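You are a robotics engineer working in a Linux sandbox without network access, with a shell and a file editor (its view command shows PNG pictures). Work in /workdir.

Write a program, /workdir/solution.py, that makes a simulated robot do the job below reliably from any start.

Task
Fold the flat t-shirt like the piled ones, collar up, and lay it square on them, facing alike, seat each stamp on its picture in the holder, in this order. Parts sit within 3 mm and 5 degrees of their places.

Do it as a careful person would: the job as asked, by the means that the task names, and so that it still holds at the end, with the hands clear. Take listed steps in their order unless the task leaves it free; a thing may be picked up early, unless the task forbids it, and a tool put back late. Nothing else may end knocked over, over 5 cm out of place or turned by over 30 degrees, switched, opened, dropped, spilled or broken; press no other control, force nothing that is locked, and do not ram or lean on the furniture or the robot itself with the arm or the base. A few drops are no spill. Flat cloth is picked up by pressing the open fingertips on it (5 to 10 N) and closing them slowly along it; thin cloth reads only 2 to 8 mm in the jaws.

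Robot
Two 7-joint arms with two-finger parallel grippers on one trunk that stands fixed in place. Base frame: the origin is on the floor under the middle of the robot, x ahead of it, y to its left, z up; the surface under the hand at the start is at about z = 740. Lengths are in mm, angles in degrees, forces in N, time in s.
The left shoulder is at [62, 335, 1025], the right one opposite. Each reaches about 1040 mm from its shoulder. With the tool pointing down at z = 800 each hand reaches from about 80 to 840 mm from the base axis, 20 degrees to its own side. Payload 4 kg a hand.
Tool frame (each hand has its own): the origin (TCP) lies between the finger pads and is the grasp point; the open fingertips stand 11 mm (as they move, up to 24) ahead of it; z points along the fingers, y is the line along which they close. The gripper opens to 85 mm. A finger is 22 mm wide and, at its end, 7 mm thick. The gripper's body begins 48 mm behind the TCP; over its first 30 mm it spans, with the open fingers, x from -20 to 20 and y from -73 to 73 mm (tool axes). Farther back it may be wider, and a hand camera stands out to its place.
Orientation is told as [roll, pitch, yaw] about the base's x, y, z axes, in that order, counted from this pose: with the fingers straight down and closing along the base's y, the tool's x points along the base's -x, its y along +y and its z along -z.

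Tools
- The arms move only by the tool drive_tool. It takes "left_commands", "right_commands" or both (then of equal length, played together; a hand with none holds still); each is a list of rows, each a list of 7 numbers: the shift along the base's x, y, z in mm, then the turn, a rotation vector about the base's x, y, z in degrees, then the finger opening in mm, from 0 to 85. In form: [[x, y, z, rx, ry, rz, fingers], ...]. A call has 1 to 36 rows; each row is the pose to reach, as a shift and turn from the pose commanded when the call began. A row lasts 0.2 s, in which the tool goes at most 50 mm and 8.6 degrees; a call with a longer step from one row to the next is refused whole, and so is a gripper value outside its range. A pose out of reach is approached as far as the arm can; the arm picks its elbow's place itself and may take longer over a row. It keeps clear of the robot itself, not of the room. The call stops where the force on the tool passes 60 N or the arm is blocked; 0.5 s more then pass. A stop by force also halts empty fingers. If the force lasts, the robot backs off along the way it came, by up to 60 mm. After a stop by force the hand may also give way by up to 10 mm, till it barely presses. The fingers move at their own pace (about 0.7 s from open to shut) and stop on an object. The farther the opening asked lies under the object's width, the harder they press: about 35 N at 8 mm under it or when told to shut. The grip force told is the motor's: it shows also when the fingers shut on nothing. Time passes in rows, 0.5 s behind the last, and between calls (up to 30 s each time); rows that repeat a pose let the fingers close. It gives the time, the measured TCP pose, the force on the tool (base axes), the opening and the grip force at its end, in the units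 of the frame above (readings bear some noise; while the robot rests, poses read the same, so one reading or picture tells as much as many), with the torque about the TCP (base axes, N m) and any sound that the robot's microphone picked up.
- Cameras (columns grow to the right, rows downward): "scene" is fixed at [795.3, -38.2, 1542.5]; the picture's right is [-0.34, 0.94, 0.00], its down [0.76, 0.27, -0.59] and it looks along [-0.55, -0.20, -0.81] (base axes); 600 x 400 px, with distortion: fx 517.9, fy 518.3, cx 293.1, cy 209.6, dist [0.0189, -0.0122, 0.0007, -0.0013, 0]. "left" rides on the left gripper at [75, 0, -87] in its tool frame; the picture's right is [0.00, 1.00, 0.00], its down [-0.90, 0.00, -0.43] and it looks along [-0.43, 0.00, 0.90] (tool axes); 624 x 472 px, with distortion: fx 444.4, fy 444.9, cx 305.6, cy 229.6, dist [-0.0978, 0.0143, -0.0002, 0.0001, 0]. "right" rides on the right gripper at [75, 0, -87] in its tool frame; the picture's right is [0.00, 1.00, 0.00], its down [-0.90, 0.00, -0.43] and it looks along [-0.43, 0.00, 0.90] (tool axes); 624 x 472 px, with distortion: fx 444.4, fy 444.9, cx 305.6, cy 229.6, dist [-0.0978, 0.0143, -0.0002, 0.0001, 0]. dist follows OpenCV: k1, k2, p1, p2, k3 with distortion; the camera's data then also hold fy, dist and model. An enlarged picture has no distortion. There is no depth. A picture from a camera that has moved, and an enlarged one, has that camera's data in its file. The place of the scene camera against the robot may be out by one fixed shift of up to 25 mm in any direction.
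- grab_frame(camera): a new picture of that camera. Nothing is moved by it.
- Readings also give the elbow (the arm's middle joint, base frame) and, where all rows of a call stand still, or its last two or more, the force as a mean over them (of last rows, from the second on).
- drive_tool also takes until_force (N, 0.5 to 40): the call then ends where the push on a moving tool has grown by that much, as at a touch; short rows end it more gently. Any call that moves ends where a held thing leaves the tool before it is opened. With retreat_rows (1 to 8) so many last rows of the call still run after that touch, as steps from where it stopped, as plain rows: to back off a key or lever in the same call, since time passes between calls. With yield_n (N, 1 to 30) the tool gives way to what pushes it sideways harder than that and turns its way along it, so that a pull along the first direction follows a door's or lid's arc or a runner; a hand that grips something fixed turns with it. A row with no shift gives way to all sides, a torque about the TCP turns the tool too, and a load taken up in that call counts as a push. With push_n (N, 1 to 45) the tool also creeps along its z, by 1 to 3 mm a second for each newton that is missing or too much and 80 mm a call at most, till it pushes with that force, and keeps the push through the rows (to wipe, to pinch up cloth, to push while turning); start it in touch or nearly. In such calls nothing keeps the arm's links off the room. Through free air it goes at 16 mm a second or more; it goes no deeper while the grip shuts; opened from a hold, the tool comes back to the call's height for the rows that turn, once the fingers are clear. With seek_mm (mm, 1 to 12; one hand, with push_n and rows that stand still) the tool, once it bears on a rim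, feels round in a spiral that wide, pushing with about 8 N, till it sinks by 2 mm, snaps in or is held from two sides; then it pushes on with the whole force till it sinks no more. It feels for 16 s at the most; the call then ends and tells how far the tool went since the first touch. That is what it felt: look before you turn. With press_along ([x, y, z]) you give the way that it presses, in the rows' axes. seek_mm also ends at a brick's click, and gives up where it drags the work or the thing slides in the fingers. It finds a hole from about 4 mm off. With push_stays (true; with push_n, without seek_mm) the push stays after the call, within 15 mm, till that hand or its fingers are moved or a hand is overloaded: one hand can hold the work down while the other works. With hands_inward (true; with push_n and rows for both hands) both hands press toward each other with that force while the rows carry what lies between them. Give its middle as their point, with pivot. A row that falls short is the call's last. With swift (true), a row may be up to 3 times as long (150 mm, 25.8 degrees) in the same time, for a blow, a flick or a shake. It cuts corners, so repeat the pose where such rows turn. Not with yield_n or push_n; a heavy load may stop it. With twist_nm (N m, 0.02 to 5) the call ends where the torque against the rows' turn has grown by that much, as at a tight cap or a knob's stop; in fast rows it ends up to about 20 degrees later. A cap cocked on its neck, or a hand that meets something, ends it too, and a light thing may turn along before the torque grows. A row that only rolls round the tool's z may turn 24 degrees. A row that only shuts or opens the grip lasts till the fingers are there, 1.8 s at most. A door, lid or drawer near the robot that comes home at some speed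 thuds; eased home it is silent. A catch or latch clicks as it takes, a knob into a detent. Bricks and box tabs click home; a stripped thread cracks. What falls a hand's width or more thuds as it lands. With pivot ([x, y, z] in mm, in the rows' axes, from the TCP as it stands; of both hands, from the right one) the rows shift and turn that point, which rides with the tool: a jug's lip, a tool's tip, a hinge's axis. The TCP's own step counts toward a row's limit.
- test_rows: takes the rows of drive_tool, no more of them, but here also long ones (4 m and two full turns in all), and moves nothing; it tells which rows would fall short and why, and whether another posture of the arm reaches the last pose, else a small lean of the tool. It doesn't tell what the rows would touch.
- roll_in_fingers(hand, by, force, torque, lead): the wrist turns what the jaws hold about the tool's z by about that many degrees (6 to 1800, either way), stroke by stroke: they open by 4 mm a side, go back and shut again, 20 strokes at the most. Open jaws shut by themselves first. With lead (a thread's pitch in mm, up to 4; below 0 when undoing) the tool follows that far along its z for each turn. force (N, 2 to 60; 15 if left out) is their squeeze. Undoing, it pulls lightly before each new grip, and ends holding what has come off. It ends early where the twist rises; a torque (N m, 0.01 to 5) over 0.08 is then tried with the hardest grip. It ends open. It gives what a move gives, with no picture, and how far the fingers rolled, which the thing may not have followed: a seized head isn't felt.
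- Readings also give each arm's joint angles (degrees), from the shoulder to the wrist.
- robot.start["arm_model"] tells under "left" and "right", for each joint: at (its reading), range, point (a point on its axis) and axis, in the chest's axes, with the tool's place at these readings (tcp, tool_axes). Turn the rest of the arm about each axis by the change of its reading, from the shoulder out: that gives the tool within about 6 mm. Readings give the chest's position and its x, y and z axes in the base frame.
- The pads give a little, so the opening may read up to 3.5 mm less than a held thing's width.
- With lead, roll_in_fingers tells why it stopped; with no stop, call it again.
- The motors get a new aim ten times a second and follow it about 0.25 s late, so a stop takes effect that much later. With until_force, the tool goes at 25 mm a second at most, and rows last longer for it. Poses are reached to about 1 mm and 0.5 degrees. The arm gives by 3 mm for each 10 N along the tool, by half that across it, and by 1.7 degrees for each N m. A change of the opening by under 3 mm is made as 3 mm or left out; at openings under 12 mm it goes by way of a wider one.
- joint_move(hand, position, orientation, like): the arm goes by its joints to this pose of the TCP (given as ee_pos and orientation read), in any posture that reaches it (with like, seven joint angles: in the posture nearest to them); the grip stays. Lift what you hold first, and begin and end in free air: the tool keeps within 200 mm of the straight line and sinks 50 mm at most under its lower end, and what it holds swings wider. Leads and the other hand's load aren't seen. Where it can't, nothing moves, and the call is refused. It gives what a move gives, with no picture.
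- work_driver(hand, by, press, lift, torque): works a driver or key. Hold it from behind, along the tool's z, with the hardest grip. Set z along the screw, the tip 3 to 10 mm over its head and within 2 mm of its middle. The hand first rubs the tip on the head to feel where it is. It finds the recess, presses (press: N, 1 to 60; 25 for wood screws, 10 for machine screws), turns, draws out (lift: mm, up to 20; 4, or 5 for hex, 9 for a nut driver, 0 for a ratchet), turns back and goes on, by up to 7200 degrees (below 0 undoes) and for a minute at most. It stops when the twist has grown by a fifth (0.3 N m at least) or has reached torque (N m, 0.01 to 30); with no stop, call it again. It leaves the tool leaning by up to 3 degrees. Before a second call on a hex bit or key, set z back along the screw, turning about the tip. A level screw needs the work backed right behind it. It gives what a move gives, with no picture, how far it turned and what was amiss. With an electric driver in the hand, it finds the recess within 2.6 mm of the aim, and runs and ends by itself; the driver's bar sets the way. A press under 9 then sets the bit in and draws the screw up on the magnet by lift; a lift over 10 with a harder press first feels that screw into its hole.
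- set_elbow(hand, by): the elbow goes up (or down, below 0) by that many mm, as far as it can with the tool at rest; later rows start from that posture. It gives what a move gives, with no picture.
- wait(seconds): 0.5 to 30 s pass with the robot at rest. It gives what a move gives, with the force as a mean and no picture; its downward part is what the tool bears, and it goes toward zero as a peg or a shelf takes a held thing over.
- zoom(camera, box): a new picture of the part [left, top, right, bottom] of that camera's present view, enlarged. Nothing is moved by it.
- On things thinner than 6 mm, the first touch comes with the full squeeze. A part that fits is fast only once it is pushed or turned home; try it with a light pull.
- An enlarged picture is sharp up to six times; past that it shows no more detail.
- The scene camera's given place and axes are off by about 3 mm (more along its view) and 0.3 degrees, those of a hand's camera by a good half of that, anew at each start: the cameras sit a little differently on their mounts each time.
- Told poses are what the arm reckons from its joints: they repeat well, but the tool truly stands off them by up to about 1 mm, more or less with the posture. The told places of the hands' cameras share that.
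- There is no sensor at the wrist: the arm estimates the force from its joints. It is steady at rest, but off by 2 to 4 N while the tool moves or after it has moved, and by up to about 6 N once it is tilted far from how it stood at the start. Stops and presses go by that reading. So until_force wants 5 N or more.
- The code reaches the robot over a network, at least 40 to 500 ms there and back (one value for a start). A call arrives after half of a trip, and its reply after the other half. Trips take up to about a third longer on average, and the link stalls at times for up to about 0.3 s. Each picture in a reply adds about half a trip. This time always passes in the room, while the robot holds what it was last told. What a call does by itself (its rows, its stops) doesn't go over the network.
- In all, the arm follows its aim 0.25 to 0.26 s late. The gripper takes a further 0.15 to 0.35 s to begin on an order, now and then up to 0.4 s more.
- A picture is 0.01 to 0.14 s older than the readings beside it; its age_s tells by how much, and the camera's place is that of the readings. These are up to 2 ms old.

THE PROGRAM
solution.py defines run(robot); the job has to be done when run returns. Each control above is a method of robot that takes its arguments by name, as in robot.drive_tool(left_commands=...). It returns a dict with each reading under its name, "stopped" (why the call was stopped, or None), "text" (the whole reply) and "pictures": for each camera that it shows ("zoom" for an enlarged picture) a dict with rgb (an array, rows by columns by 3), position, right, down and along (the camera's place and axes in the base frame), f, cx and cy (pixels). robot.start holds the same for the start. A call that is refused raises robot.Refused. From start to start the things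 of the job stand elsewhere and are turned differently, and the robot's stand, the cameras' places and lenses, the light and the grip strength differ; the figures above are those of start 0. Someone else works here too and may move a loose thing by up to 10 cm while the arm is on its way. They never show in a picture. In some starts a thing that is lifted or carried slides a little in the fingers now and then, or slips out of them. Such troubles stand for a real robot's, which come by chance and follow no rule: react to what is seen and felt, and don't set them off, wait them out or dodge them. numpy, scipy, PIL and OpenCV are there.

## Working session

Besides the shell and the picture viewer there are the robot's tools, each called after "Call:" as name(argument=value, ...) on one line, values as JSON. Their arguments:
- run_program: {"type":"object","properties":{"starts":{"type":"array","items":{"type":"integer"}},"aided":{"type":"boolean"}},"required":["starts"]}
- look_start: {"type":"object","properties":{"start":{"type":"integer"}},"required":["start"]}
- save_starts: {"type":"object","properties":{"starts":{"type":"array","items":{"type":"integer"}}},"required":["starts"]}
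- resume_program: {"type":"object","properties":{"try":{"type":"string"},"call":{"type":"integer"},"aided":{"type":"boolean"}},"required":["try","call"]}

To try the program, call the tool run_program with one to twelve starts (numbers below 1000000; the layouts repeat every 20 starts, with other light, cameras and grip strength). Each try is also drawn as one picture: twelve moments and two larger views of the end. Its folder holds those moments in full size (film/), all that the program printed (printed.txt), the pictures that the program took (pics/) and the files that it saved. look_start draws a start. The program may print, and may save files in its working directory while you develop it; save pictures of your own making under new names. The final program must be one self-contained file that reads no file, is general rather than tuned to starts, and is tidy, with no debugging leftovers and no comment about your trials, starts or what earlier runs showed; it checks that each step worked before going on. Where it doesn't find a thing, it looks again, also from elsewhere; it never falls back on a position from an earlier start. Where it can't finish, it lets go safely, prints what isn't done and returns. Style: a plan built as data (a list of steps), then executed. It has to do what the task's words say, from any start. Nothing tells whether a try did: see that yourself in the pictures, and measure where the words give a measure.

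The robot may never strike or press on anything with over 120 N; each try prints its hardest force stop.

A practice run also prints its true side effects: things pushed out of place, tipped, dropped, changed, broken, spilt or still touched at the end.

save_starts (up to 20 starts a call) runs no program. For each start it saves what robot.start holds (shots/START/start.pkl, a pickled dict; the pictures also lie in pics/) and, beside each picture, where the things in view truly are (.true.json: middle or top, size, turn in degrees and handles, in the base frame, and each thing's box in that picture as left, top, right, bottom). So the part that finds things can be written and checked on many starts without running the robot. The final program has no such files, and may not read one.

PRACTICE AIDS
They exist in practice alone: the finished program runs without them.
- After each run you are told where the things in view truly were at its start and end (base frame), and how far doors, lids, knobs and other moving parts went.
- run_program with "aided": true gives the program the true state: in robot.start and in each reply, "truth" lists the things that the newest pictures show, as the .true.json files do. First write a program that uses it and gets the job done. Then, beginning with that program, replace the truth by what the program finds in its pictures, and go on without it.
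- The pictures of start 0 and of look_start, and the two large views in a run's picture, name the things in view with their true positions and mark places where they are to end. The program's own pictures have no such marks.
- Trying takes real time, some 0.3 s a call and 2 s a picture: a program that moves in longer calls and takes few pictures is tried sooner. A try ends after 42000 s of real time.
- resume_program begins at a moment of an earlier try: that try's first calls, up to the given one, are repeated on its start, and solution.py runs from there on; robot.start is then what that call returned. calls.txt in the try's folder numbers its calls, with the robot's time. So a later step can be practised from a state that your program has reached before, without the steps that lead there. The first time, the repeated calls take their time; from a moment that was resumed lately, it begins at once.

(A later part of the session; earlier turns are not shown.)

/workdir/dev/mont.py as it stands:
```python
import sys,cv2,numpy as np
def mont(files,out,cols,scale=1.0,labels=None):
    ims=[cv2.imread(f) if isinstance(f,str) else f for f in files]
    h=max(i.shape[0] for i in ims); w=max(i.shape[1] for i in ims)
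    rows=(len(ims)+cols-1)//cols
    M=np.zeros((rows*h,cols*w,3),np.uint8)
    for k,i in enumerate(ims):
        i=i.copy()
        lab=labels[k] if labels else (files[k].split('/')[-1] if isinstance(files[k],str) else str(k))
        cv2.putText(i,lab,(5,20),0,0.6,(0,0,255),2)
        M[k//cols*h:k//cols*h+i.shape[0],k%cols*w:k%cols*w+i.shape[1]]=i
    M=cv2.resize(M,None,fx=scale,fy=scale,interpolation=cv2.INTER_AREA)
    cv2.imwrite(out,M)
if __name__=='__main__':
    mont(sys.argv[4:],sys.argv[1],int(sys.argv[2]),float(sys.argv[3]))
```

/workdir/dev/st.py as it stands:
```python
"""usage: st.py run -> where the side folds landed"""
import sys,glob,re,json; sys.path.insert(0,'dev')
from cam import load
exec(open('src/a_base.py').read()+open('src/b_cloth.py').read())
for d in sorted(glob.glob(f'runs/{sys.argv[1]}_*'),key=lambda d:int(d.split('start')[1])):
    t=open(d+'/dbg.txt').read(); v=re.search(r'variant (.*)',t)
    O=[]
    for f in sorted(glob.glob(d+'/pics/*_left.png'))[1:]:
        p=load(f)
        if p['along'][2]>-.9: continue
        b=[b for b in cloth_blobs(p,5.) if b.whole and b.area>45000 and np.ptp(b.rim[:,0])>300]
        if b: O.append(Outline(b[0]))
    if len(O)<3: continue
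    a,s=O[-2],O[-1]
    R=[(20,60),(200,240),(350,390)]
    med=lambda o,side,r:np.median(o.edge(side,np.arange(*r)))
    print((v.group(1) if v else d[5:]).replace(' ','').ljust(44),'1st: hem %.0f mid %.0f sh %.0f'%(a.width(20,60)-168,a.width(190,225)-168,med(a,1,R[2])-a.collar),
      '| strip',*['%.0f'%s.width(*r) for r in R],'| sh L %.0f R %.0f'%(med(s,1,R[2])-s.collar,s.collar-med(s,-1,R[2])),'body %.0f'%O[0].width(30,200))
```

Call:
run_program(starts=[17,3,12,37,23,32,57,43,52,77,63,72], aided=true)

```text
start 17: the program ran to its end; ended at 140 s after 58 calls; force stops 0; side effects: none; picture: runs/020_start17/film.png
truly, at the start (base frame, mm): stamped yellow t-shirt middle [539.0, 114.0, 742.0], its own corners (two of the hem, then the upper outer ends) [[306.0, 279.0, 742.0], [309.0, -54.0, 742.0], [656.0, -137.0, 743.0], [652.0, 367.0, 743.0]], the middle of its top edge [742.0, 115.0, 742.0], 100% lying open; wooden coffee stamp middle [343.0, -136.0, 749.0], turned -94.0 degrees; wooden cup stamp middle [422.0, -149.0, 749.0], turned -99.0 degrees; wooden steam stamp middle [521.0, -195.0, 749.0], turned -83.0 degrees; folded yellow t-shirt middle [465.0, -352.0, 771.0], turned -91.0 degrees; folded yellow t-shirt middle [475.0, -350.0, 750.0], turned -94.0 degrees; blue stamp holder middle [660.0, -350.0, 747.0], turned -90.0 degrees; brown ink cube middle [770.0, -400.0, 749.0], turned -90.0 degrees
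truly, at the end (base frame, mm): stamped yellow t-shirt middle [454.0, -357.0, 794.0], its own corners (two of the hem, then the upper outer ends) [[565.0, -297.0, 792.0], [565.0, -405.0, 787.0], [498.0, -298.0, 795.0], [488.0, -358.0, 789.0]], the middle of its top edge [564.0, -368.0, 788.0], 27% lying open; wooden coffee stamp middle [343.0, -136.0, 749.0], turned -94.0 degrees; wooden cup stamp middle [422.0, -149.0, 749.0], turned -99.0 degrees; wooden steam stamp middle [521.0, -195.0, 749.0], turned -83.0 degrees; folded yellow t-shirt middle [475.0, -350.0, 750.0], turned -94.0 degrees; folded yellow t-shirt middle [465.0, -352.0, 771.0], turned -91.0 degrees; blue stamp holder middle [660.0, -350.0, 747.0], turned -90.0 degrees; brown ink cube middle [770.0, -400.0, 749.0], turned -90.0 degrees
pile: 220 x 182 mm at 469, -354, turned -1.1 degrees
shirt: 445 x 515 mm at 534, 117, turned 0.3 degrees
shirt: 442 x 337 mm at 539, 103, turned -0.2 degrees
shirt: 447 x 176 mm at 539, 131, turned 0.3 degrees
top: 232 x 206 mm at 468, -359, turned -1.8 degrees

start 3: the program ran to its end; ended at 138 s after 60 calls; force stops 0; side effects: none; picture: runs/020_start3/film.png
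truly, at the start (base frame, mm): stamped yellow t-shirt middle [618.0, 115.0, 742.0], its own corners (two of the hem, then the upper outer ends) [[382.0, 276.0, 742.0], [391.0, -57.0, 742.0], [739.0, -134.0, 742.0], [726.0, 370.0, 743.0]], the middle of its top edge [821.0, 120.0, 742.0], 100% lying open; wooden coffee stamp middle [372.0, -184.0, 749.0], turned -123.0 degrees; wooden cup stamp middle [460.0, -173.0, 749.0], turned -107.0 degrees; wooden steam stamp middle [550.0, -175.0, 749.0], turned -62.0 degrees; folded yellow t-shirt middle [465.0, -355.0, 771.0], turned -89.0 degrees; folded yellow t-shirt middle [475.0, -351.0, 750.0], turned -91.0 degrees; blue stamp holder middle [660.0, -350.0, 747.0], turned -90.0 degrees; brown ink cube middle [770.0, -400.0, 749.0], turned -90.0 degrees
truly, at the end (base frame, mm): stamped yellow t-shirt middle [452.0, -349.0, 795.0], its own corners (two of the hem, then the upper outer ends) [[561.0, -304.0, 792.0], [551.0, -386.0, 794.0], [489.0, -291.0, 795.0], [493.0, -390.0, 795.0]], the middle of its top edge [564.0, -341.0, 790.0], 27% lying open; wooden coffee stamp middle [372.0, -184.0, 749.0], turned -123.0 degrees; wooden cup stamp middle [460.0, -173.0, 749.0], turned -107.0 degrees; wooden steam stamp middle [550.0, -175.0, 749.0], turned -62.0 degrees; folded yellow t-shirt middle [475.0, -351.0, 750.0], turned -91.0 degrees; folded yellow t-shirt middle [465.0, -355.0, 771.0], turned -89.0 degrees; blue stamp holder middle [660.0, -350.0, 747.0], turned -90.0 degrees; brown ink cube middle [770.0, -400.0, 749.0], turned -90.0 degrees
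pile: 223 x 184 mm at 466, -354, turned 1.4 degrees
shirt: 446 x 515 mm at 609, 114, turned 1.6 degrees
shirt: 443 x 328 mm at 611, 98, turned 0.8 degrees
shirt: 446 x 174 mm at 613, 120, turned 1.0 degrees
top: 236 x 199 mm at 463, -353, turned 2.9 degrees

start 12: the program ran to its end; ended at 136 s after 60 calls; force stops 0; side effects: none; picture: runs/020_start12/film.png
truly, at the start (base frame, mm): stamped yellow t-shirt middle [512.0, 135.0, 742.0], its own corners (two of the hem, then the upper outer ends) [[293.0, 317.0, 742.0], [270.0, -15.0, 742.0], [609.0, -125.0, 743.0], [644.0, 378.0, 743.0]], the middle of its top edge [714.0, 121.0, 742.0], 100% lying open; wooden coffee stamp middle [267.0, -190.0, 749.0], turned -83.0 degrees; wooden cup stamp middle [365.0, -167.0, 749.0], turned -82.0 degrees; wooden steam stamp middle [444.0, -188.0, 749.0], turned -104.0 degrees; folded yellow t-shirt middle [363.0, -362.0, 771.0], turned -90.0 degrees; blue stamp holder middle [560.0, -350.0, 747.0], turned -90.0 degrees; folded yellow t-shirt middle [373.0, -359.0, 750.0], turned -93.0 degrees; brown ink cube middle [670.0, -400.0, 749.0], turned -90.0 degrees
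truly, at the end (base frame, mm): stamped yellow t-shirt middle [351.0, -363.0, 794.0], its own corners (two of the hem, then the upper outer ends) [[433.0, -335.0, 798.0], [452.0, -404.0, 787.0], [394.0, -320.0, 796.0], [407.0, -365.0, 786.0]], the middle of its top edge [460.0, -369.0, 784.0], 27% lying open; wooden coffee stamp middle [267.0, -190.0, 749.0], turned -83.0 degrees; wooden cup stamp middle [365.0, -167.0, 749.0], turned -82.0 degrees; wooden steam stamp middle [444.0, -188.0, 749.0], turned -104.0 degrees; folded yellow t-shirt middle [373.0, -359.0, 750.0], turned -93.0 degrees; folded yellow t-shirt middle [363.0, -362.0, 771.0], turned -90.0 degrees; blue stamp holder middle [560.0, -350.0, 747.0], turned -90.0 degrees; brown ink cube middle [670.0, -400.0, 749.0], turned -90.0 degrees
pile: 228 x 185 mm at 366, -363, turned -0.2 degrees
shirt: 448 x 516 mm at 504, 137, turned -3.8 degrees
shirt: 445 x 334 mm at 504, 122, turned -4.2 degrees
shirt: 445 x 181 mm at 510, 146, turned -6.1 degrees
top: 238 x 212 mm at 359, -366, turned -0.3 degrees

start 37: the program ran to its end; ended at 140 s after 58 calls; force stops 0; side effects: none; picture: runs/020_start37/film.png
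truly, at the start (base frame, mm): stamped yellow t-shirt middle [539.0, 114.0, 742.0], its own corners (two of the hem, then the upper outer ends) [[306.0, 279.0, 742.0], [309.0, -54.0, 742.0], [656.0, -137.0, 743.0], [652.0, 367.0, 743.0]], the middle of its top edge [742.0, 116.0, 742.0], 100% lying open; wooden coffee stamp middle [344.0, -136.0, 749.0], turned -94.0 degrees; wooden cup stamp middle [423.0, -149.0, 749.0], turned -99.0 degrees; wooden steam stamp middle [521.0, -194.0, 749.0], turned -83.0 degrees; folded yellow t-shirt middle [465.0, -352.0, 771.0], turned -91.0 degrees; folded yellow t-shirt middle [475.0, -350.0, 750.0], turned -94.0 degrees; blue stamp holder middle [660.0, -350.0, 747.0], turned -90.0 degrees; brown ink cube middle [770.0, -400.0, 749.0], turned -90.0 degrees
truly, at the end (base frame, mm): stamped yellow t-shirt middle [449.0, -348.0, 796.0], its own corners (two of the hem, then the upper outer ends) [[557.0, -308.0, 783.0], [552.0, -378.0, 792.0], [501.0, -294.0, 803.0], [485.0, -404.0, 794.0]], the middle of its top edge [559.0, -338.0, 786.0], 25% lying open; wooden coffee stamp middle [344.0, -136.0, 749.0], turned -94.0 degrees; wooden cup stamp middle [423.0, -149.0, 749.0], turned -99.0 degrees; wooden steam stamp middle [521.0, -194.0, 749.0], turned -83.0 degrees; folded yellow t-shirt middle [475.0, -350.0, 750.0], turned -94.0 degrees; folded yellow t-shirt middle [465.0, -352.0, 771.0], turned -91.0 degrees; blue stamp holder middle [660.0, -350.0, 747.0], turned -90.0 degrees; brown ink cube middle [770.0, -400.0, 749.0], turned -90.0 degrees
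pile: 224 x 186 mm at 470, -350, turned -1.2 degrees
shirt: 443 x 513 mm at 533, 115, turned 0.4 degrees
shirt: 440 x 335 mm at 538, 103, turned -0.3 degrees
shirt: 442 x 178 mm at 540, 124, turned -0.4 degrees
top: 243 x 200 mm at 466, -348, turned 2.2 degrees

start 23: the program ran to its end; ended at 150 s after 60 calls; force stops 0; side effects: none; picture: runs/020_start23/film.png
truly, at the start (base frame, mm): stamped yellow t-shirt middle [618.0, 115.0, 742.0], its own corners (two of the hem, then the upper outer ends) [[382.0, 276.0, 742.0], [391.0, -57.0, 742.0], [739.0, -134.0, 742.0], [726.0, 371.0, 743.0]], the middle of its top edge [821.0, 121.0, 742.0], 100% lying open; wooden coffee stamp middle [372.0, -184.0, 749.0], turned -123.0 degrees; wooden cup stamp middle [460.0, -173.0, 749.0], turned -106.0 degrees; wooden steam stamp middle [550.0, -175.0, 749.0], turned -62.0 degrees; folded yellow t-shirt middle [465.0, -355.0, 771.0], turned -89.0 degrees; folded yellow t-shirt middle [475.0, -350.0, 750.0], turned -91.0 degrees; blue stamp holder middle [660.0, -350.0, 747.0], turned -90.0 degrees; brown ink cube middle [770.0, -400.0, 749.0], turned -90.0 degrees
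truly, at the end (base frame, mm): stamped yellow t-shirt middle [457.0, -347.0, 795.0], its own corners (two of the hem, then the upper outer ends) [[555.0, -263.0, 787.0], [562.0, -391.0, 790.0], [503.0, -300.0, 795.0], [499.0, -376.0, 792.0]], the middle of its top edge [572.0, -343.0, 783.0], 28% lying open; wooden coffee stamp middle [372.0, -184.0, 749.0], turned -123.0 degrees; wooden cup stamp middle [460.0, -173.0, 749.0], turned -106.0 degrees; wooden steam stamp middle [550.0, -175.0, 749.0], turned -62.0 degrees; folded yellow t-shirt middle [475.0, -350.0, 750.0], turned -91.0 degrees; folded yellow t-shirt middle [465.0, -354.0, 771.0], turned -89.0 degrees; blue stamp holder middle [660.0, -350.0, 747.0], turned -90.0 degrees; brown ink cube middle [770.0, -400.0, 749.0], turned -90.0 degrees
pile: 221 x 183 mm at 468, -354, turned 1.2 degrees
shirt: 445 x 514 mm at 612, 117, turned 1.5 degrees
shirt: 443 x 335 mm at 617, 103, turned 1.5 degrees
shirt: 440 x 187 mm at 619, 122, turned 0.1 degrees
top: 236 x 199 mm at 469, -350, turned 5.8 degrees

start 32: the program ran to its end; ended at 170 s after 60 calls; force stops 0; side effects: none; picture: runs/020_start32/film.png
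truly, at the start (base frame, mm): stamped yellow t-shirt middle [512.0, 135.0, 742.0], its own corners (two of the hem, then the upper outer ends) [[293.0, 317.0, 742.0], [270.0, -15.0, 742.0], [609.0, -125.0, 743.0], [644.0, 378.0, 743.0]], the middle of its top edge [714.0, 120.0, 742.0], 100% lying open; wooden coffee stamp middle [266.0, -190.0, 749.0], turned -83.0 degrees; wooden cup stamp middle [365.0, -167.0, 749.0], turned -83.0 degrees; wooden steam stamp middle [444.0, -188.0, 749.0], turned -105.0 degrees; blue stamp holder middle [560.0, -350.0, 747.0], turned -90.0 degrees; folded yellow t-shirt middle [363.0, -362.0, 771.0], turned -90.0 degrees; folded yellow t-shirt middle [373.0, -359.0, 750.0], turned -93.0 degrees; brown ink cube middle [670.0, -400.0, 749.0], turned -90.0 degrees
truly, at the end (base frame, mm): stamped yellow t-shirt middle [354.0, -364.0, 796.0], its own corners (two of the hem, then the upper outer ends) [[458.0, -329.0, 787.0], [457.0, -398.0, 792.0], [411.0, -323.0, 795.0], [393.0, -381.0, 791.0]], the middle of its top edge [462.0, -365.0, 787.0], 27% lying open; wooden coffee stamp middle [266.0, -190.0, 749.0], turned -83.0 degrees; wooden cup stamp middle [365.0, -167.0, 749.0], turned -83.0 degrees; wooden steam stamp middle [444.0, -188.0, 749.0], turned -105.0 degrees; folded yellow t-shirt middle [373.0, -359.0, 750.0], turned -93.0 degrees; folded yellow t-shirt middle [363.0, -362.0, 771.0], turned -90.0 degrees; blue stamp holder middle [560.0, -350.0, 747.0], turned -90.0 degrees; brown ink cube middle [670.0, -400.0, 749.0], turned -90.0 degrees
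pile: 229 x 186 mm at 367, -362, turned -0.0 degrees
shirt: 445 x 512 mm at 508, 135, turned -4.0 degrees
shirt: 442 x 333 mm at 513, 120, turned -4.3 degrees
shirt: 443 x 183 mm at 517, 140, turned -4.9 degrees
top: 235 x 203 mm at 364, -367, turned -1.2 degrees

start 57: the program ran to its end; ended at 149 s after 58 calls; force stops 0; side effects: none; picture: runs/020_start57/film.png
truly, at the start (base frame, mm): stamped yellow t-shirt middle [539.0, 114.0, 742.0], its own corners (two of the hem, then the upper outer ends) [[306.0, 279.0, 742.0], [309.0, -54.0, 742.0], [656.0, -137.0, 743.0], [652.0, 367.0, 743.0]], the middle of its top edge [742.0, 115.0, 742.0], 100% lying open; wooden coffee stamp middle [343.0, -136.0, 749.0], turned -94.0 degrees; wooden cup stamp middle [422.0, -149.0, 749.0], turned -99.0 degrees; wooden steam stamp middle [521.0, -195.0, 749.0], turned -83.0 degrees; folded yellow t-shirt middle [465.0, -352.0, 771.0], turned -91.0 degrees; folded yellow t-shirt middle [475.0, -350.0, 750.0], turned -94.0 degrees; blue stamp holder middle [660.0, -350.0, 747.0], turned -90.0 degrees
truly, at the end (base frame, mm): stamped yellow t-shirt middle [454.0, -348.0, 795.0], its own corners (two of the hem, then the upper outer ends) [[548.0, -299.0, 787.0], [560.0, -409.0, 786.0], [512.0, -311.0, 802.0], [497.0, -360.0, 786.0]], the middle of its top edge [562.0, -350.0, 783.0], 28% lying open; wooden coffee stamp middle [343.0, -136.0, 749.0], turned -94.0 degrees; wooden cup stamp middle [422.0, -149.0, 749.0], turned -99.0 degrees; wooden steam stamp middle [521.0, -195.0, 749.0], turned -83.0 degrees; folded yellow t-shirt middle [475.0, -350.0, 750.0], turned -94.0 degrees; folded yellow t-shirt middle [465.0, -352.0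, 771.0], turned -91.0 degrees; blue stamp holder middle [660.0, -350.0, 747.0], turned -90.0 degrees; brown ink cube middle [770.0, -400.0, 749.0], turned -90.0 degrees
pile: 221 x 184 mm at 465, -352, turned -1.0 degrees
shirt: 444 x 512 mm at 532, 115, turned 0.3 degrees
shirt: 439 x 336 mm at 539, 101, turned -0.4 degrees
shirt: 437 x 178 mm at 541, 126, turned -0.2 degrees
top: 237 x 215 mm at 464, -349, turned 3.5 degrees

start 43: the program ran to its end; ended at 132 s after 60 calls; force stops 0; side effects: none; picture: runs/020_start43/film.png
truly, at the start (base frame, mm): stamped yellow t-shirt middle [618.0, 115.0, 742.0], its own corners (two of the hem, then the upper outer ends) [[382.0, 276.0, 742.0], [391.0, -57.0, 742.0], [739.0, -134.0, 742.0], [726.0, 370.0, 743.0]], the middle of its top edge [821.0, 120.0, 742.0], 100% lying open; wooden coffee stamp middle [372.0, -184.0, 749.0], turned -123.0 degrees; wooden cup stamp middle [460.0, -173.0, 749.0], turned -107.0 degrees; wooden steam stamp middle [550.0, -175.0, 749.0], turned -62.0 degrees; folded yellow t-shirt middle [465.0, -355.0, 771.0], turned -89.0 degrees; folded yellow t-shirt middle [475.0, -351.0, 750.0], turned -91.0 degrees; blue stamp holder middle [660.0, -350.0, 747.0], turned -90.0 degrees
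truly, at the end (base frame, mm): stamped yellow t-shirt middle [450.0, -347.0, 794.0], its own corners (two of the hem, then the upper outer ends) [[549.0, -286.0, 788.0], [561.0, -402.0, 786.0], [490.0, -287.0, 806.0], [489.0, -374.0, 786.0]], the middle of its top edge [562.0, -340.0, 783.0], 27% lying open; wooden coffee stamp middle [372.0, -184.0, 749.0], turned -123.0 degrees; wooden cup stamp middle [460.0, -173.0, 749.0], turned -107.0 degrees; wooden steam stamp middle [550.0, -175.0, 749.0], turned -62.0 degrees; folded yellow t-shirt middle [475.0, -351.0, 750.0], turned -91.0 degrees; folded yellow t-shirt middle [465.0, -355.0, 771.0], turned -89.0 degrees; blue stamp holder middle [660.0, -350.0, 747.0], turned -90.0 degrees; brown ink cube middle [770.0, -400.0, 749.0], turned -90.0 degrees
pile: 223 x 185 mm at 467, -353, turned 1.0 degrees
shirt: 447 x 515 mm at 612, 116, turned 1.4 degrees
shirt: 445 x 339 mm at 617, 102, turned 1.2 degrees
shirt: 445 x 176 mm at 620, 124, turned 1.8 degrees
top: 239 x 211 mm at 464, -348, turned 4.4 degrees

start 52: the program ran to its end; ended at 132 s after 60 calls; force stops 0; side effects: none; picture: runs/020_start52/film.png
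truly, at the start (base frame, mm): stamped yellow t-shirt middle [512.0, 135.0, 742.0], its own corners (two of the hem, then the upper outer ends) [[293.0, 317.0, 742.0], [270.0, -15.0, 742.0], [609.0, -125.0, 743.0], [644.0, 378.0, 743.0]], the middle of its top edge [714.0, 121.0, 742.0], 100% lying open; wooden coffee stamp middle [267.0, -190.0, 749.0], turned -83.0 degrees; wooden cup stamp middle [365.0, -167.0, 749.0], turned -82.0 degrees; wooden steam stamp middle [444.0, -188.0, 749.0], turned -104.0 degrees; blue stamp holder middle [560.0, -350.0, 747.0], turned -90.0 degrees; brown ink cube middle [670.0, -400.0, 749.0], turned -90.0 degrees; folded yellow t-shirt middle [363.0, -362.0, 771.0], turned -90.0 degrees; folded yellow t-shirt middle [373.0, -359.0, 750.0], turned -93.0 degrees
truly, at the end (base frame, mm): stamped yellow t-shirt middle [349.0, -354.0, 795.0], its own corners (two of the hem, then the upper outer ends) [[449.0, -306.0, 783.0], [464.0, -412.0, 793.0], [388.0, -300.0, 805.0], [391.0, -377.0, 786.0]], the middle of its top edge [458.0, -349.0, 783.0], 26% lying open; wooden coffee stamp middle [267.0, -190.0, 749.0], turned -83.0 degrees; wooden cup stamp middle [365.0, -167.0, 749.0], turned -82.0 degrees; wooden steam stamp middle [444.0, -188.0, 749.0], turned -104.0 degrees; folded yellow t-shirt middle [373.0, -359.0, 750.0], turned -93.0 degrees; folded yellow t-shirt middle [363.0, -362.0, 771.0], turned -90.0 degrees; blue stamp holder middle [560.0, -350.0, 747.0], turned -90.0 degrees; brown ink cube middle [670.0, -400.0, 749.0], turned -90.0 degrees
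pile: 228 x 185 mm at 368, -358, turned -0.2 degrees
shirt: 445 x 514 mm at 507, 135, turned -4.2 degrees
shirt: 441 x 332 mm at 511, 122, turned -5.3 degrees
shirt: 444 x 179 mm at 517, 146, turned -6.1 degrees
top: 239 x 200 mm at 363, -352, turned 2.6 degrees

start 77: the program ran to its end; ended at 146 s after 58 calls; force stops 0; side effects: none; picture: runs/020_start77/film.png
truly, at the start (base frame, mm): stamped yellow t-shirt middle [539.0, 114.0, 742.0], its own corners (two of the hem, then the upper outer ends) [[306.0, 279.0, 742.0], [309.0, -54.0, 742.0], [656.0, -137.0, 743.0], [652.0, 367.0, 743.0]], the middle of its top edge [742.0, 116.0, 742.0], 100% lying open; wooden coffee stamp middle [344.0, -136.0, 749.0], turned -94.0 degrees; wooden cup stamp middle [423.0, -149.0, 749.0], turned -99.0 degrees; wooden steam stamp middle [521.0, -194.0, 749.0], turned -83.0 degrees; folded yellow t-shirt middle [465.0, -352.0, 771.0], turned -91.0 degrees; folded yellow t-shirt middle [475.0, -350.0, 750.0], turned -94.0 degrees; blue stamp holder middle [660.0, -350.0, 747.0], turned -90.0 degrees; brown ink cube middle [770.0, -400.0, 749.0], turned -90.0 degrees
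truly, at the end (base frame, mm): stamped yellow t-shirt middle [451.0, -357.0, 796.0], its own corners (two of the hem, then the upper outer ends) [[531.0, -339.0, 790.0], [542.0, -389.0, 790.0], [502.0, -301.0, 800.0], [503.0, -401.0, 801.0]], the middle of its top edge [563.0, -370.0, 783.0], 26% lying open; wooden coffee stamp middle [344.0, -136.0, 749.0], turned -94.0 degrees; wooden cup stamp middle [423.0, -149.0, 749.0], turned -99.0 degrees; wooden steam stamp middle [521.0, -194.0, 749.0], turned -83.0 degrees; folded yellow t-shirt middle [475.0, -350.0, 750.0], turned -94.0 degrees; folded yellow t-shirt middle [465.0, -352.0, 771.0], turned -91.0 degrees; blue stamp holder middle [660.0, -350.0, 747.0], turned -90.0 degrees; brown ink cube middle [770.0, -400.0, 749.0], turned -90.0 degrees
pile: 222 x 184 mm at 468, -353, turned -1.0 degrees
shirt: 445 x 515 mm at 531, 115, turned 0.5 degrees
shirt: 441 x 335 mm at 538, 101, turned -0.4 degrees
shirt: 439 x 173 mm at 541, 124, turned 0.8 degrees
top: 236 x 196 mm at 462, -359, turned -2.6 degrees

start 63: the program ran to its end; ended at 130 s after 60 calls; force stops 0; side effects: none; picture: runs/020_start63/film.png
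truly, at the start (base frame, mm): stamped yellow t-shirt middle [618.0, 115.0, 742.0], its own corners (two of the hem, then the upper outer ends) [[382.0, 276.0, 742.0], [391.0, -57.0, 742.0], [739.0, -134.0, 742.0], [726.0, 371.0, 743.0]], the middle of its top edge [821.0, 121.0, 742.0], 100% lying open; wooden coffee stamp middle [372.0, -184.0, 749.0], turned -123.0 degrees; wooden cup stamp middle [460.0, -173.0, 749.0], turned -106.0 degrees; wooden steam stamp middle [550.0, -175.0, 749.0], turned -62.0 degrees; folded yellow t-shirt middle [465.0, -355.0, 771.0], turned -89.0 degrees; folded yellow t-shirt middle [475.0, -350.0, 750.0], turned -91.0 degrees; blue stamp holder middle [660.0, -350.0, 747.0], turned -90.0 degrees; brown ink cube middle [770.0, -400.0, 749.0], turned -90.0 degrees
truly, at the end (base frame, mm): stamped yellow t-shirt middle [452.0, -355.0, 796.0], its own corners (two of the hem, then the upper outer ends) [[540.0, -332.0, 785.0], [549.0, -385.0, 788.0], [514.0, -310.0, 803.0], [498.0, -400.0, 794.0]], the middle of its top edge [559.0, -339.0, 785.0], 26% lying open; wooden coffee stamp middle [372.0, -184.0, 749.0], turned -123.0 degrees; wooden cup stamp middle [460.0, -173.0, 749.0], turned -106.0 degrees; wooden steam stamp middle [550.0, -175.0, 749.0], turned -62.0 degrees; folded yellow t-shirt middle [475.0, -350.0, 750.0], turned -91.0 degrees; folded yellow t-shirt middle [465.0, -355.0, 771.0], turned -89.0 degrees; blue stamp holder middle [660.0, -350.0, 747.0], turned -90.0 degrees; brown ink cube middle [770.0, -400.0, 749.0], turned -90.0 degrees
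pile: 221 x 183 mm at 467, -355, turned 1.1 degrees
shirt: 443 x 511 mm at 610, 114, turned 1.4 degrees
shirt: 440 x 329 mm at 615, 100, turned 1.7 degrees
shirt: 441 x 178 mm at 616, 124, turned 1.5 degrees
top: 235 x 190 mm at 462, -356, turned 1.0 degrees

start 72: the program ran to its end; ended at 155 s after 60 calls; force stops 0; side effects: none; picture: runs/020_start72/film.png
truly, at the start (base frame, mm): stamped yellow t-shirt middle [512.0, 135.0, 742.0], its own corners (two of the hem, then the upper outer ends) [[293.0, 317.0, 742.0], [270.0, -15.0, 742.0], [609.0, -125.0, 743.0], [644.0, 378.0, 743.0]], the middle of its top edge [714.0, 121.0, 742.0], 100% lying open; wooden coffee stamp middle [267.0, -190.0, 749.0], turned -83.0 degrees; wooden cup stamp middle [365.0, -167.0, 749.0], turned -82.0 degrees; wooden steam stamp middle [444.0, -188.0, 749.0], turned -104.0 degrees; folded yellow t-shirt middle [363.0, -362.0, 771.0], turned -90.0 degrees; folded yellow t-shirt middle [373.0, -359.0, 750.0], turned -93.0 degrees; blue stamp holder middle [560.0, -350.0, 747.0], turned -90.0 degrees; brown ink cube middle [670.0, -400.0, 749.0], turned -90.0 degrees
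truly, at the end (base frame, mm): stamped yellow t-shirt middle [346.0, -360.0, 794.0], its own corners (two of the hem, then the upper outer ends) [[454.0, -302.0, 787.0], [452.0, -397.0, 793.0], [398.0, -313.0, 797.0], [376.0, -403.0, 791.0]], the middle of its top edge [453.0, -352.0, 790.0], 27% lying open; wooden coffee stamp middle [267.0, -190.0, 749.0], turned -83.0 degrees; wooden cup stamp middle [365.0, -167.0, 749.0], turned -82.0 degrees; wooden steam stamp middle [444.0, -188.0, 749.0], turned -104.0 degrees; folded yellow t-shirt middle [373.0, -359.0, 750.0], turned -93.0 degrees; folded yellow t-shirt middle [363.0, -362.0, 771.0], turned -90.0 degrees; blue stamp holder middle [560.0, -350.0, 747.0], turned -90.0 degrees; brown ink cube middle [670.0, -400.0, 749.0], turned -90.0 degrees
pile: 226 x 184 mm at 366, -361, turned -0.2 degrees
shirt: 447 x 514 mm at 508, 135, turned -3.8 degrees
shirt: 444 x 334 mm at 512, 120, turned -4.2 degrees
shirt: 445 x 179 mm at 517, 142, turned -3.9 degrees
top: 239 x 203 mm at 360, -360, turned 1.9 degrees
```

```bash
cd /workdir; python3 dev/sum.py 020; python3 dev/st.py 020; python3 dev/ev.py 020 4
```

```text
3A                                       7.7 8.4 | L 85 92 103 R 85 90 92 | u -7..226 W 196 fill 0.86 | 822 48 -34 63 -36 11
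12A                                      7.6 7.6 | L 85 94 101 R 91 103 108 | u -9..227 W 209 fill 0.84 | 817 27 -42 42 -3 -7
17A                                      7.6 7.6 | L 83 88 95 R 95 100 108 | u -2..227 W 203 fill 0.87 | 820 58 -50 56 -4 -13
23B                                      8.1 7.6 | L 89 103 107 R 91 92 90 | u -4..232 W 198 fill 0.86 | 821 90 -38 54 -22 9
32B                                      6.8 8.1 | L 86 91 95 R 91 103 105 | u -4..228 W 200 fill 0.88 | 818 33 -36 39 -19 -3
37B                                      8.1 9.3 | L 84 93 105 R 86 89 91 | u -14..227 W 196 fill 0.84 | 828 43 -27 56 -54 13
43C                                      9.2 7.1 | L 88 107 112 R 85 89 96 | u -12..228 W 208 fill 0.82 | 817 65 -51 65 -22 11
52C                                      8.0 8.0 | L 89 103 106 R 83 88 90 | u -10..228 W 196 fill 0.86 | 821 52 -54 58 -19 9
57C                                      8.0 8.8 | L 86 106 113 R 92 96 99 | u -10..226 W 212 fill 0.83 | 823 54 -56 41 -8 3
63D                                      8.5 8.5 | L 83 91 93 R 83 93 94 | u -8..225 W 187 fill 0.88 | 820 21 -32 43 -46 13
72D                                      7.2 7.9 | L 87 97 103 R 89 94 96 | u -11..227 W 199 fill 0.85 | 818 59 -36 48 -42 9
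77D                                      7.6 7.9 | L 84 89 89 R 91 101 104 | u -10..226 W 193 fill 0.89 | 820 15 -35 53 -47 -15
3A                                           1st: hem 66 mid 66 sh 77 | strip 171 173 170 | sh L 82 R 88 body 330
12A                                          1st: hem 69 mid 72 sh 80 | strip 179 177 174 | sh L 85 R 89 body 331
17A                                          1st: hem 73 mid 76 sh 83 | strip 168 170 174 | sh L 98 R 77 body 328
23B                                          1st: hem 73 mid 74 sh 77 | strip 184 180 172 | sh L 88 R 84 body 329
32B                                          1st: hem 72 mid 73 sh 79 | strip 180 178 169 | sh L 83 R 85 body 328
37B                                          1st: hem 75 mid 74 sh 78 | strip 175 172 165 | sh L 77 R 88 body 327
43C                                          1st: hem 79 mid 77 sh 77 | strip 174 169 169 | sh L 90 R 79 body 329
52C                                          1st: hem 73 mid 72 sh 75 | strip 175 171 163 | sh L 77 R 86 body 329
57C                                          1st: hem 76 mid 75 sh 78 | strip 172 174 173 | sh L 99 R 74 body 328
63D                                          1st: hem 65 mid 68 sh 77 | strip 175 171 169 | sh L 81 R 88 body 328
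72D                                          1st: hem 73 mid 72 sh 79 | strip 176 177 170 | sh L 85 R 85 body 329
77D                                          1st: hem 76 mid 74 sh 74 | strip 168 162 161 | sh L 81 R 79 body 330
```

View /workdir/dev/m.jpg

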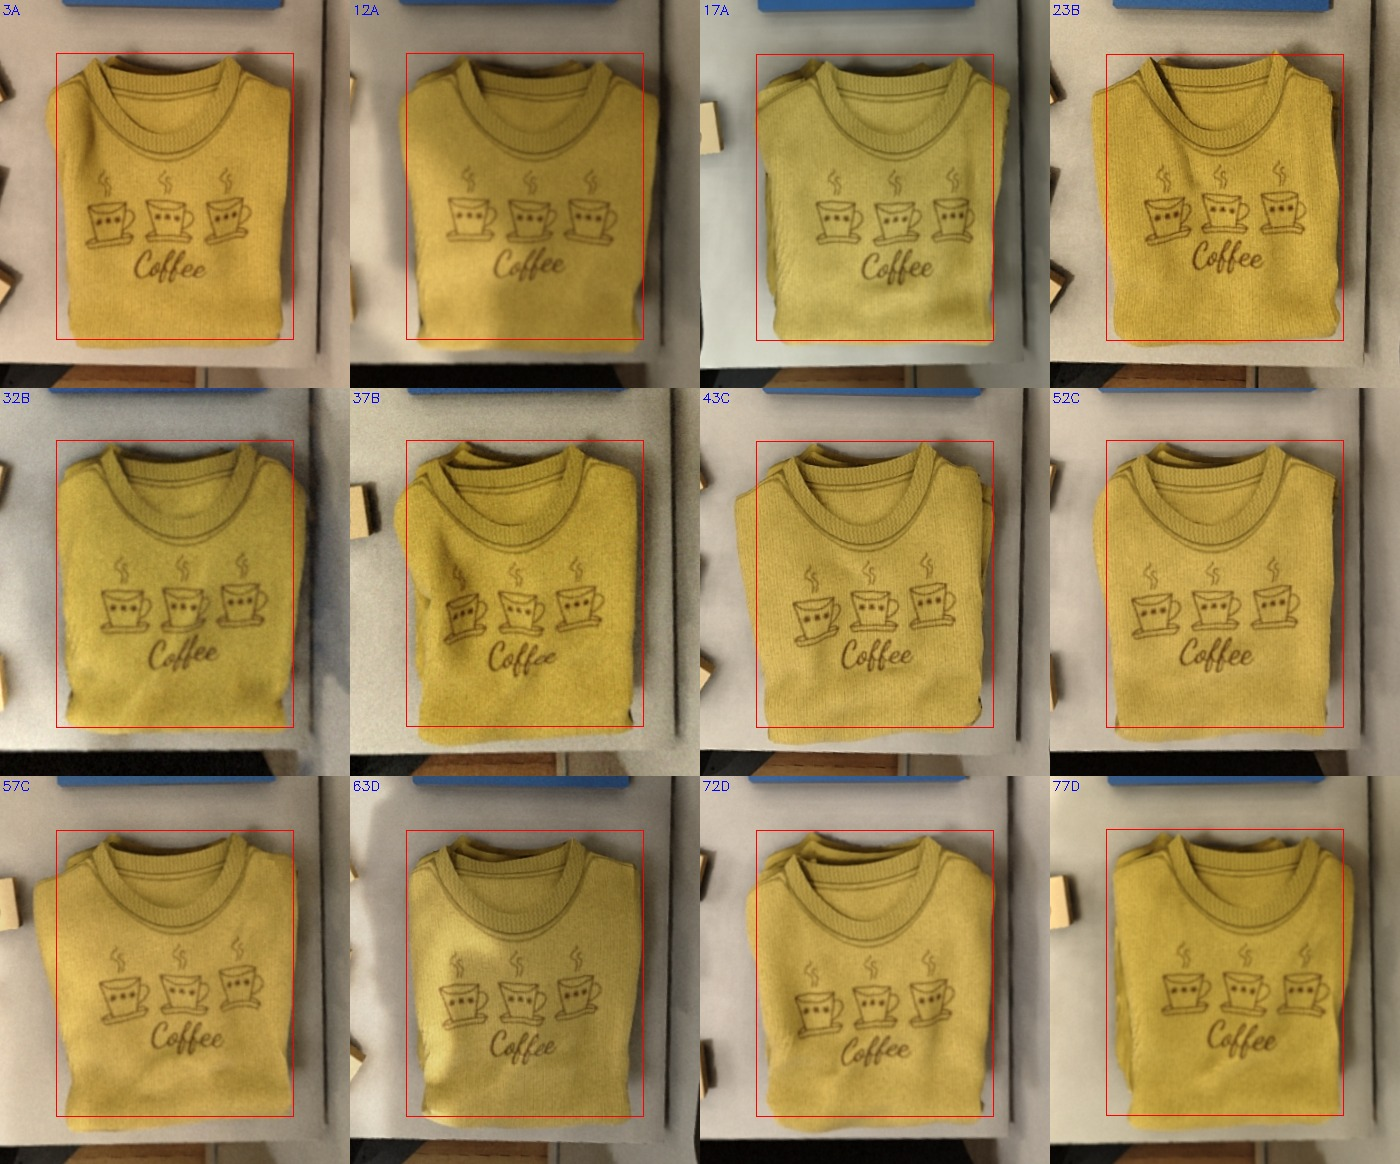

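```bash
cd /workdir
for s in 63 72 77; do grep -E '#(fold|pinch)' runs/020_start$s/dbg.txt | tail -12 | head -9 | cut -c1-170; echo; done
python3 dev/mont.py dev/m.jpg 4 0.6 $(for s in 3 12 17 23 32 37 43 52 57 63 72 77; do ls runs/020_start$s/pics/*_left.png | tail -1; done)
```

```text
  #fold_ont t91 w594 l 607 285 1018 F 1 0 -0 op 60.5 E 292 422 1364 j7 -88 | r 556 -78 1016 F 1 -0 0 op 59.9 E 268 -189 1362 j7 68 
  #pinch t94 w596 l 610 182 780 F 1 0 0 op 80.5 E 381 405 1286 j7 -88 | r 613 66 776 F -1 1 1 op 79.9 E 360 -85 1189 j7 59 
  #pinch t96 w602 l 610 183 749 F 1 -1 1 op 80.5 E 394 404 1270 j7 -87 | r 613 66 745 F -0 0 2 op 79.9 E 361 -79 1178 j7 59 
  #pinch t101 w686 l 611 178 748 F -1 0 8 op 8.5 E 395 400 1269 j7 -87 | r 614 66 745 F 2 2 8 op 8.5 E 360 -78 1178 j7 59 
  #fold_ont t104 w762 l 609 165 1011 F -0 0 1 op 7.9 E 237 444 1389 j7 -76 | r 611 79 1004 F -0 0 0 op 7.6 E 249 -101 1323 j7 54 
  #fold_ont t108 w828 l 611 -310 1016 F -0 0 0 op 7.9 E 285 123 1314 j7 -128 | r 614 -393 1011 F -0 -1 2 op 7.6 E 174 -323 1430 j7 109 
  #fold_ont t111 w891 l 470 -305 869 F 1 1 1 op 7.9 E 322 132 1288 j7 -129 | r 471 -403 862 F 0 -1 1 op 7.6 E 239 -319 1406 j7 111 
  #fold_ont t113 w944 l 388 -301 809 F 2 0 -0 op 7.6 E 362 139 1247 j7 -126 | r 392 -412 803 F 1 2 0 op 7.6 E 304 -313 1367 j7 110 
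  #fold_ont t114 w975 l 388 -301 809 F 1 1 -0 op 25.6 E 362 139 1247 j7 -126 | r 392 -412 803 F 1 2 -1 op 26.5 E 304 -313 1367 j7 110 

  #fold_ont t108 w728 l 523 302 1019 F -0 1 0 op 60.1 E 240 348 1405 j7 -64 | r 438 -54 1016 F 1 1 1 op 60.5 E 170 -190 1406 j7 58 
  #pinch t111 w730 l 516 200 779 F 0 1 1 op 79.9 E 341 325 1338 j7 -54 | r 508 85 775 F -0 1 0 op 80.3 E 276 -52 1255 j7 53 
  #pinch t112 w736 l 516 200 750 F -1 1 1 op 79.9 E 359 329 1321 j7 -51 | r 508 84 746 F 0 -0 1 op 80.3 E 280 -42 1239 j7 53 
  #pinch t123 w974 l 516 197 748 F 0 0 8 op 7.2 E 360 327 1320 j7 -51 | r 509 86 744 F -0 1 7 op 7.9 E 281 -43 1238 j7 53 
  #fold_ont t126 w1043 l 514 184 1012 F 1 1 0 op 7.2 E 170 356 1430 j7 -46 | r 507 98 1006 F 0 0 -2 op 7.6 E 161 -85 1352 j7 43 
  #fold_ont t130 w1125 l 511 -318 1016 F 1 2 0 op 6.8 E 186 101 1354 j7 -118 | r 510 -402 1010 F 1 1 1 op 7.6 E 80 -326 1445 j7 108 
  #fold_ont t134 w1189 l 367 -311 868 F 0 0 0 op 6.8 E 234 100 1331 j7 -113 | r 367 -408 863 F -0 2 1 op 7.6 E 174 -284 1427 j7 123 
  #fold_ont t136 w1238 l 286 -304 809 F 1 1 2 op 6.8 E 288 99 1293 j7 -110 | r 285 -414 803 F -1 1 0 op 7.6 E 270 -263 1383 j7 128 
  #fold_ont t138 w1266 l 285 -304 809 F 1 1 1 op 25.6 E 288 99 1293 j7 -110 | r 285 -414 802 F -1 2 -1 op 26.3 E 270 -264 1383 j7 128 

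  #fold_ont t100 w696 l 534 285 1019 F -0 -1 -2 op 60.4 E 235 350 1407 j7 -71 | r 479 -79 1016 F 1 -1 -1 op 60.4 E 205 -208 1401 j7 63 
  #pinch t103 w698 l 535 182 779 F -0 -0 -1 op 80.4 E 344 322 1335 j7 -62 | r 537 67 777 F 1 -1 -0 op 80.4 E 306 -75 1252 j7 56 
  #pinch t104 w706 l 535 183 749 F -1 -0 -2 op 80.4 E 362 326 1318 j7 -59 | r 536 66 744 F 1 -1 0 op 80.4 E 313 -70 1238 j7 56 
  #pinch t115 w969 l 535 178 748 F -1 -1 8 op 7.6 E 364 325 1316 j7 -58 | r 538 67 744 F 1 -1 8 op 7.9 E 315 -72 1238 j7 56 
  #fold_ont t118 w1047 l 535 166 1011 F -1 -2 -3 op 7.2 E 170 354 1430 j7 -53 | r 534 79 1004 F 1 0 0 op 7.9 E 191 -114 1361 j7 46 
  #fold_ont t122 w1141 l 614 -315 1015 F 0 -2 -3 op 7.2 E 264 95 1308 j7 -112 | r 613 -394 1010 F 1 1 -1 op 7.9 E 174 -317 1430 j7 107 
  #fold_ont t126 w1219 l 473 -304 868 F -0 -2 -3 op 7.2 E 287 99 1293 j7 -110 | r 471 -403 863 F 1 -0 -0 op 7.6 E 239 -312 1405 j7 109 
  #fold_ont t128 w1259 l 390 -296 809 F -1 -1 -2 op 7.2 E 327 104 1259 j7 -110 | r 389 -408 803 F 1 1 0 op 7.6 E 304 -308 1367 j7 110 
  #fold_ont t130 w1282 l 390 -296 809 F -1 -0 -2 op 26.4 E 327 104 1259 j7 -110 | r 389 -408 803 F 0 -1 -1 op 25.6 E 304 -307 1367 j7 110 
```

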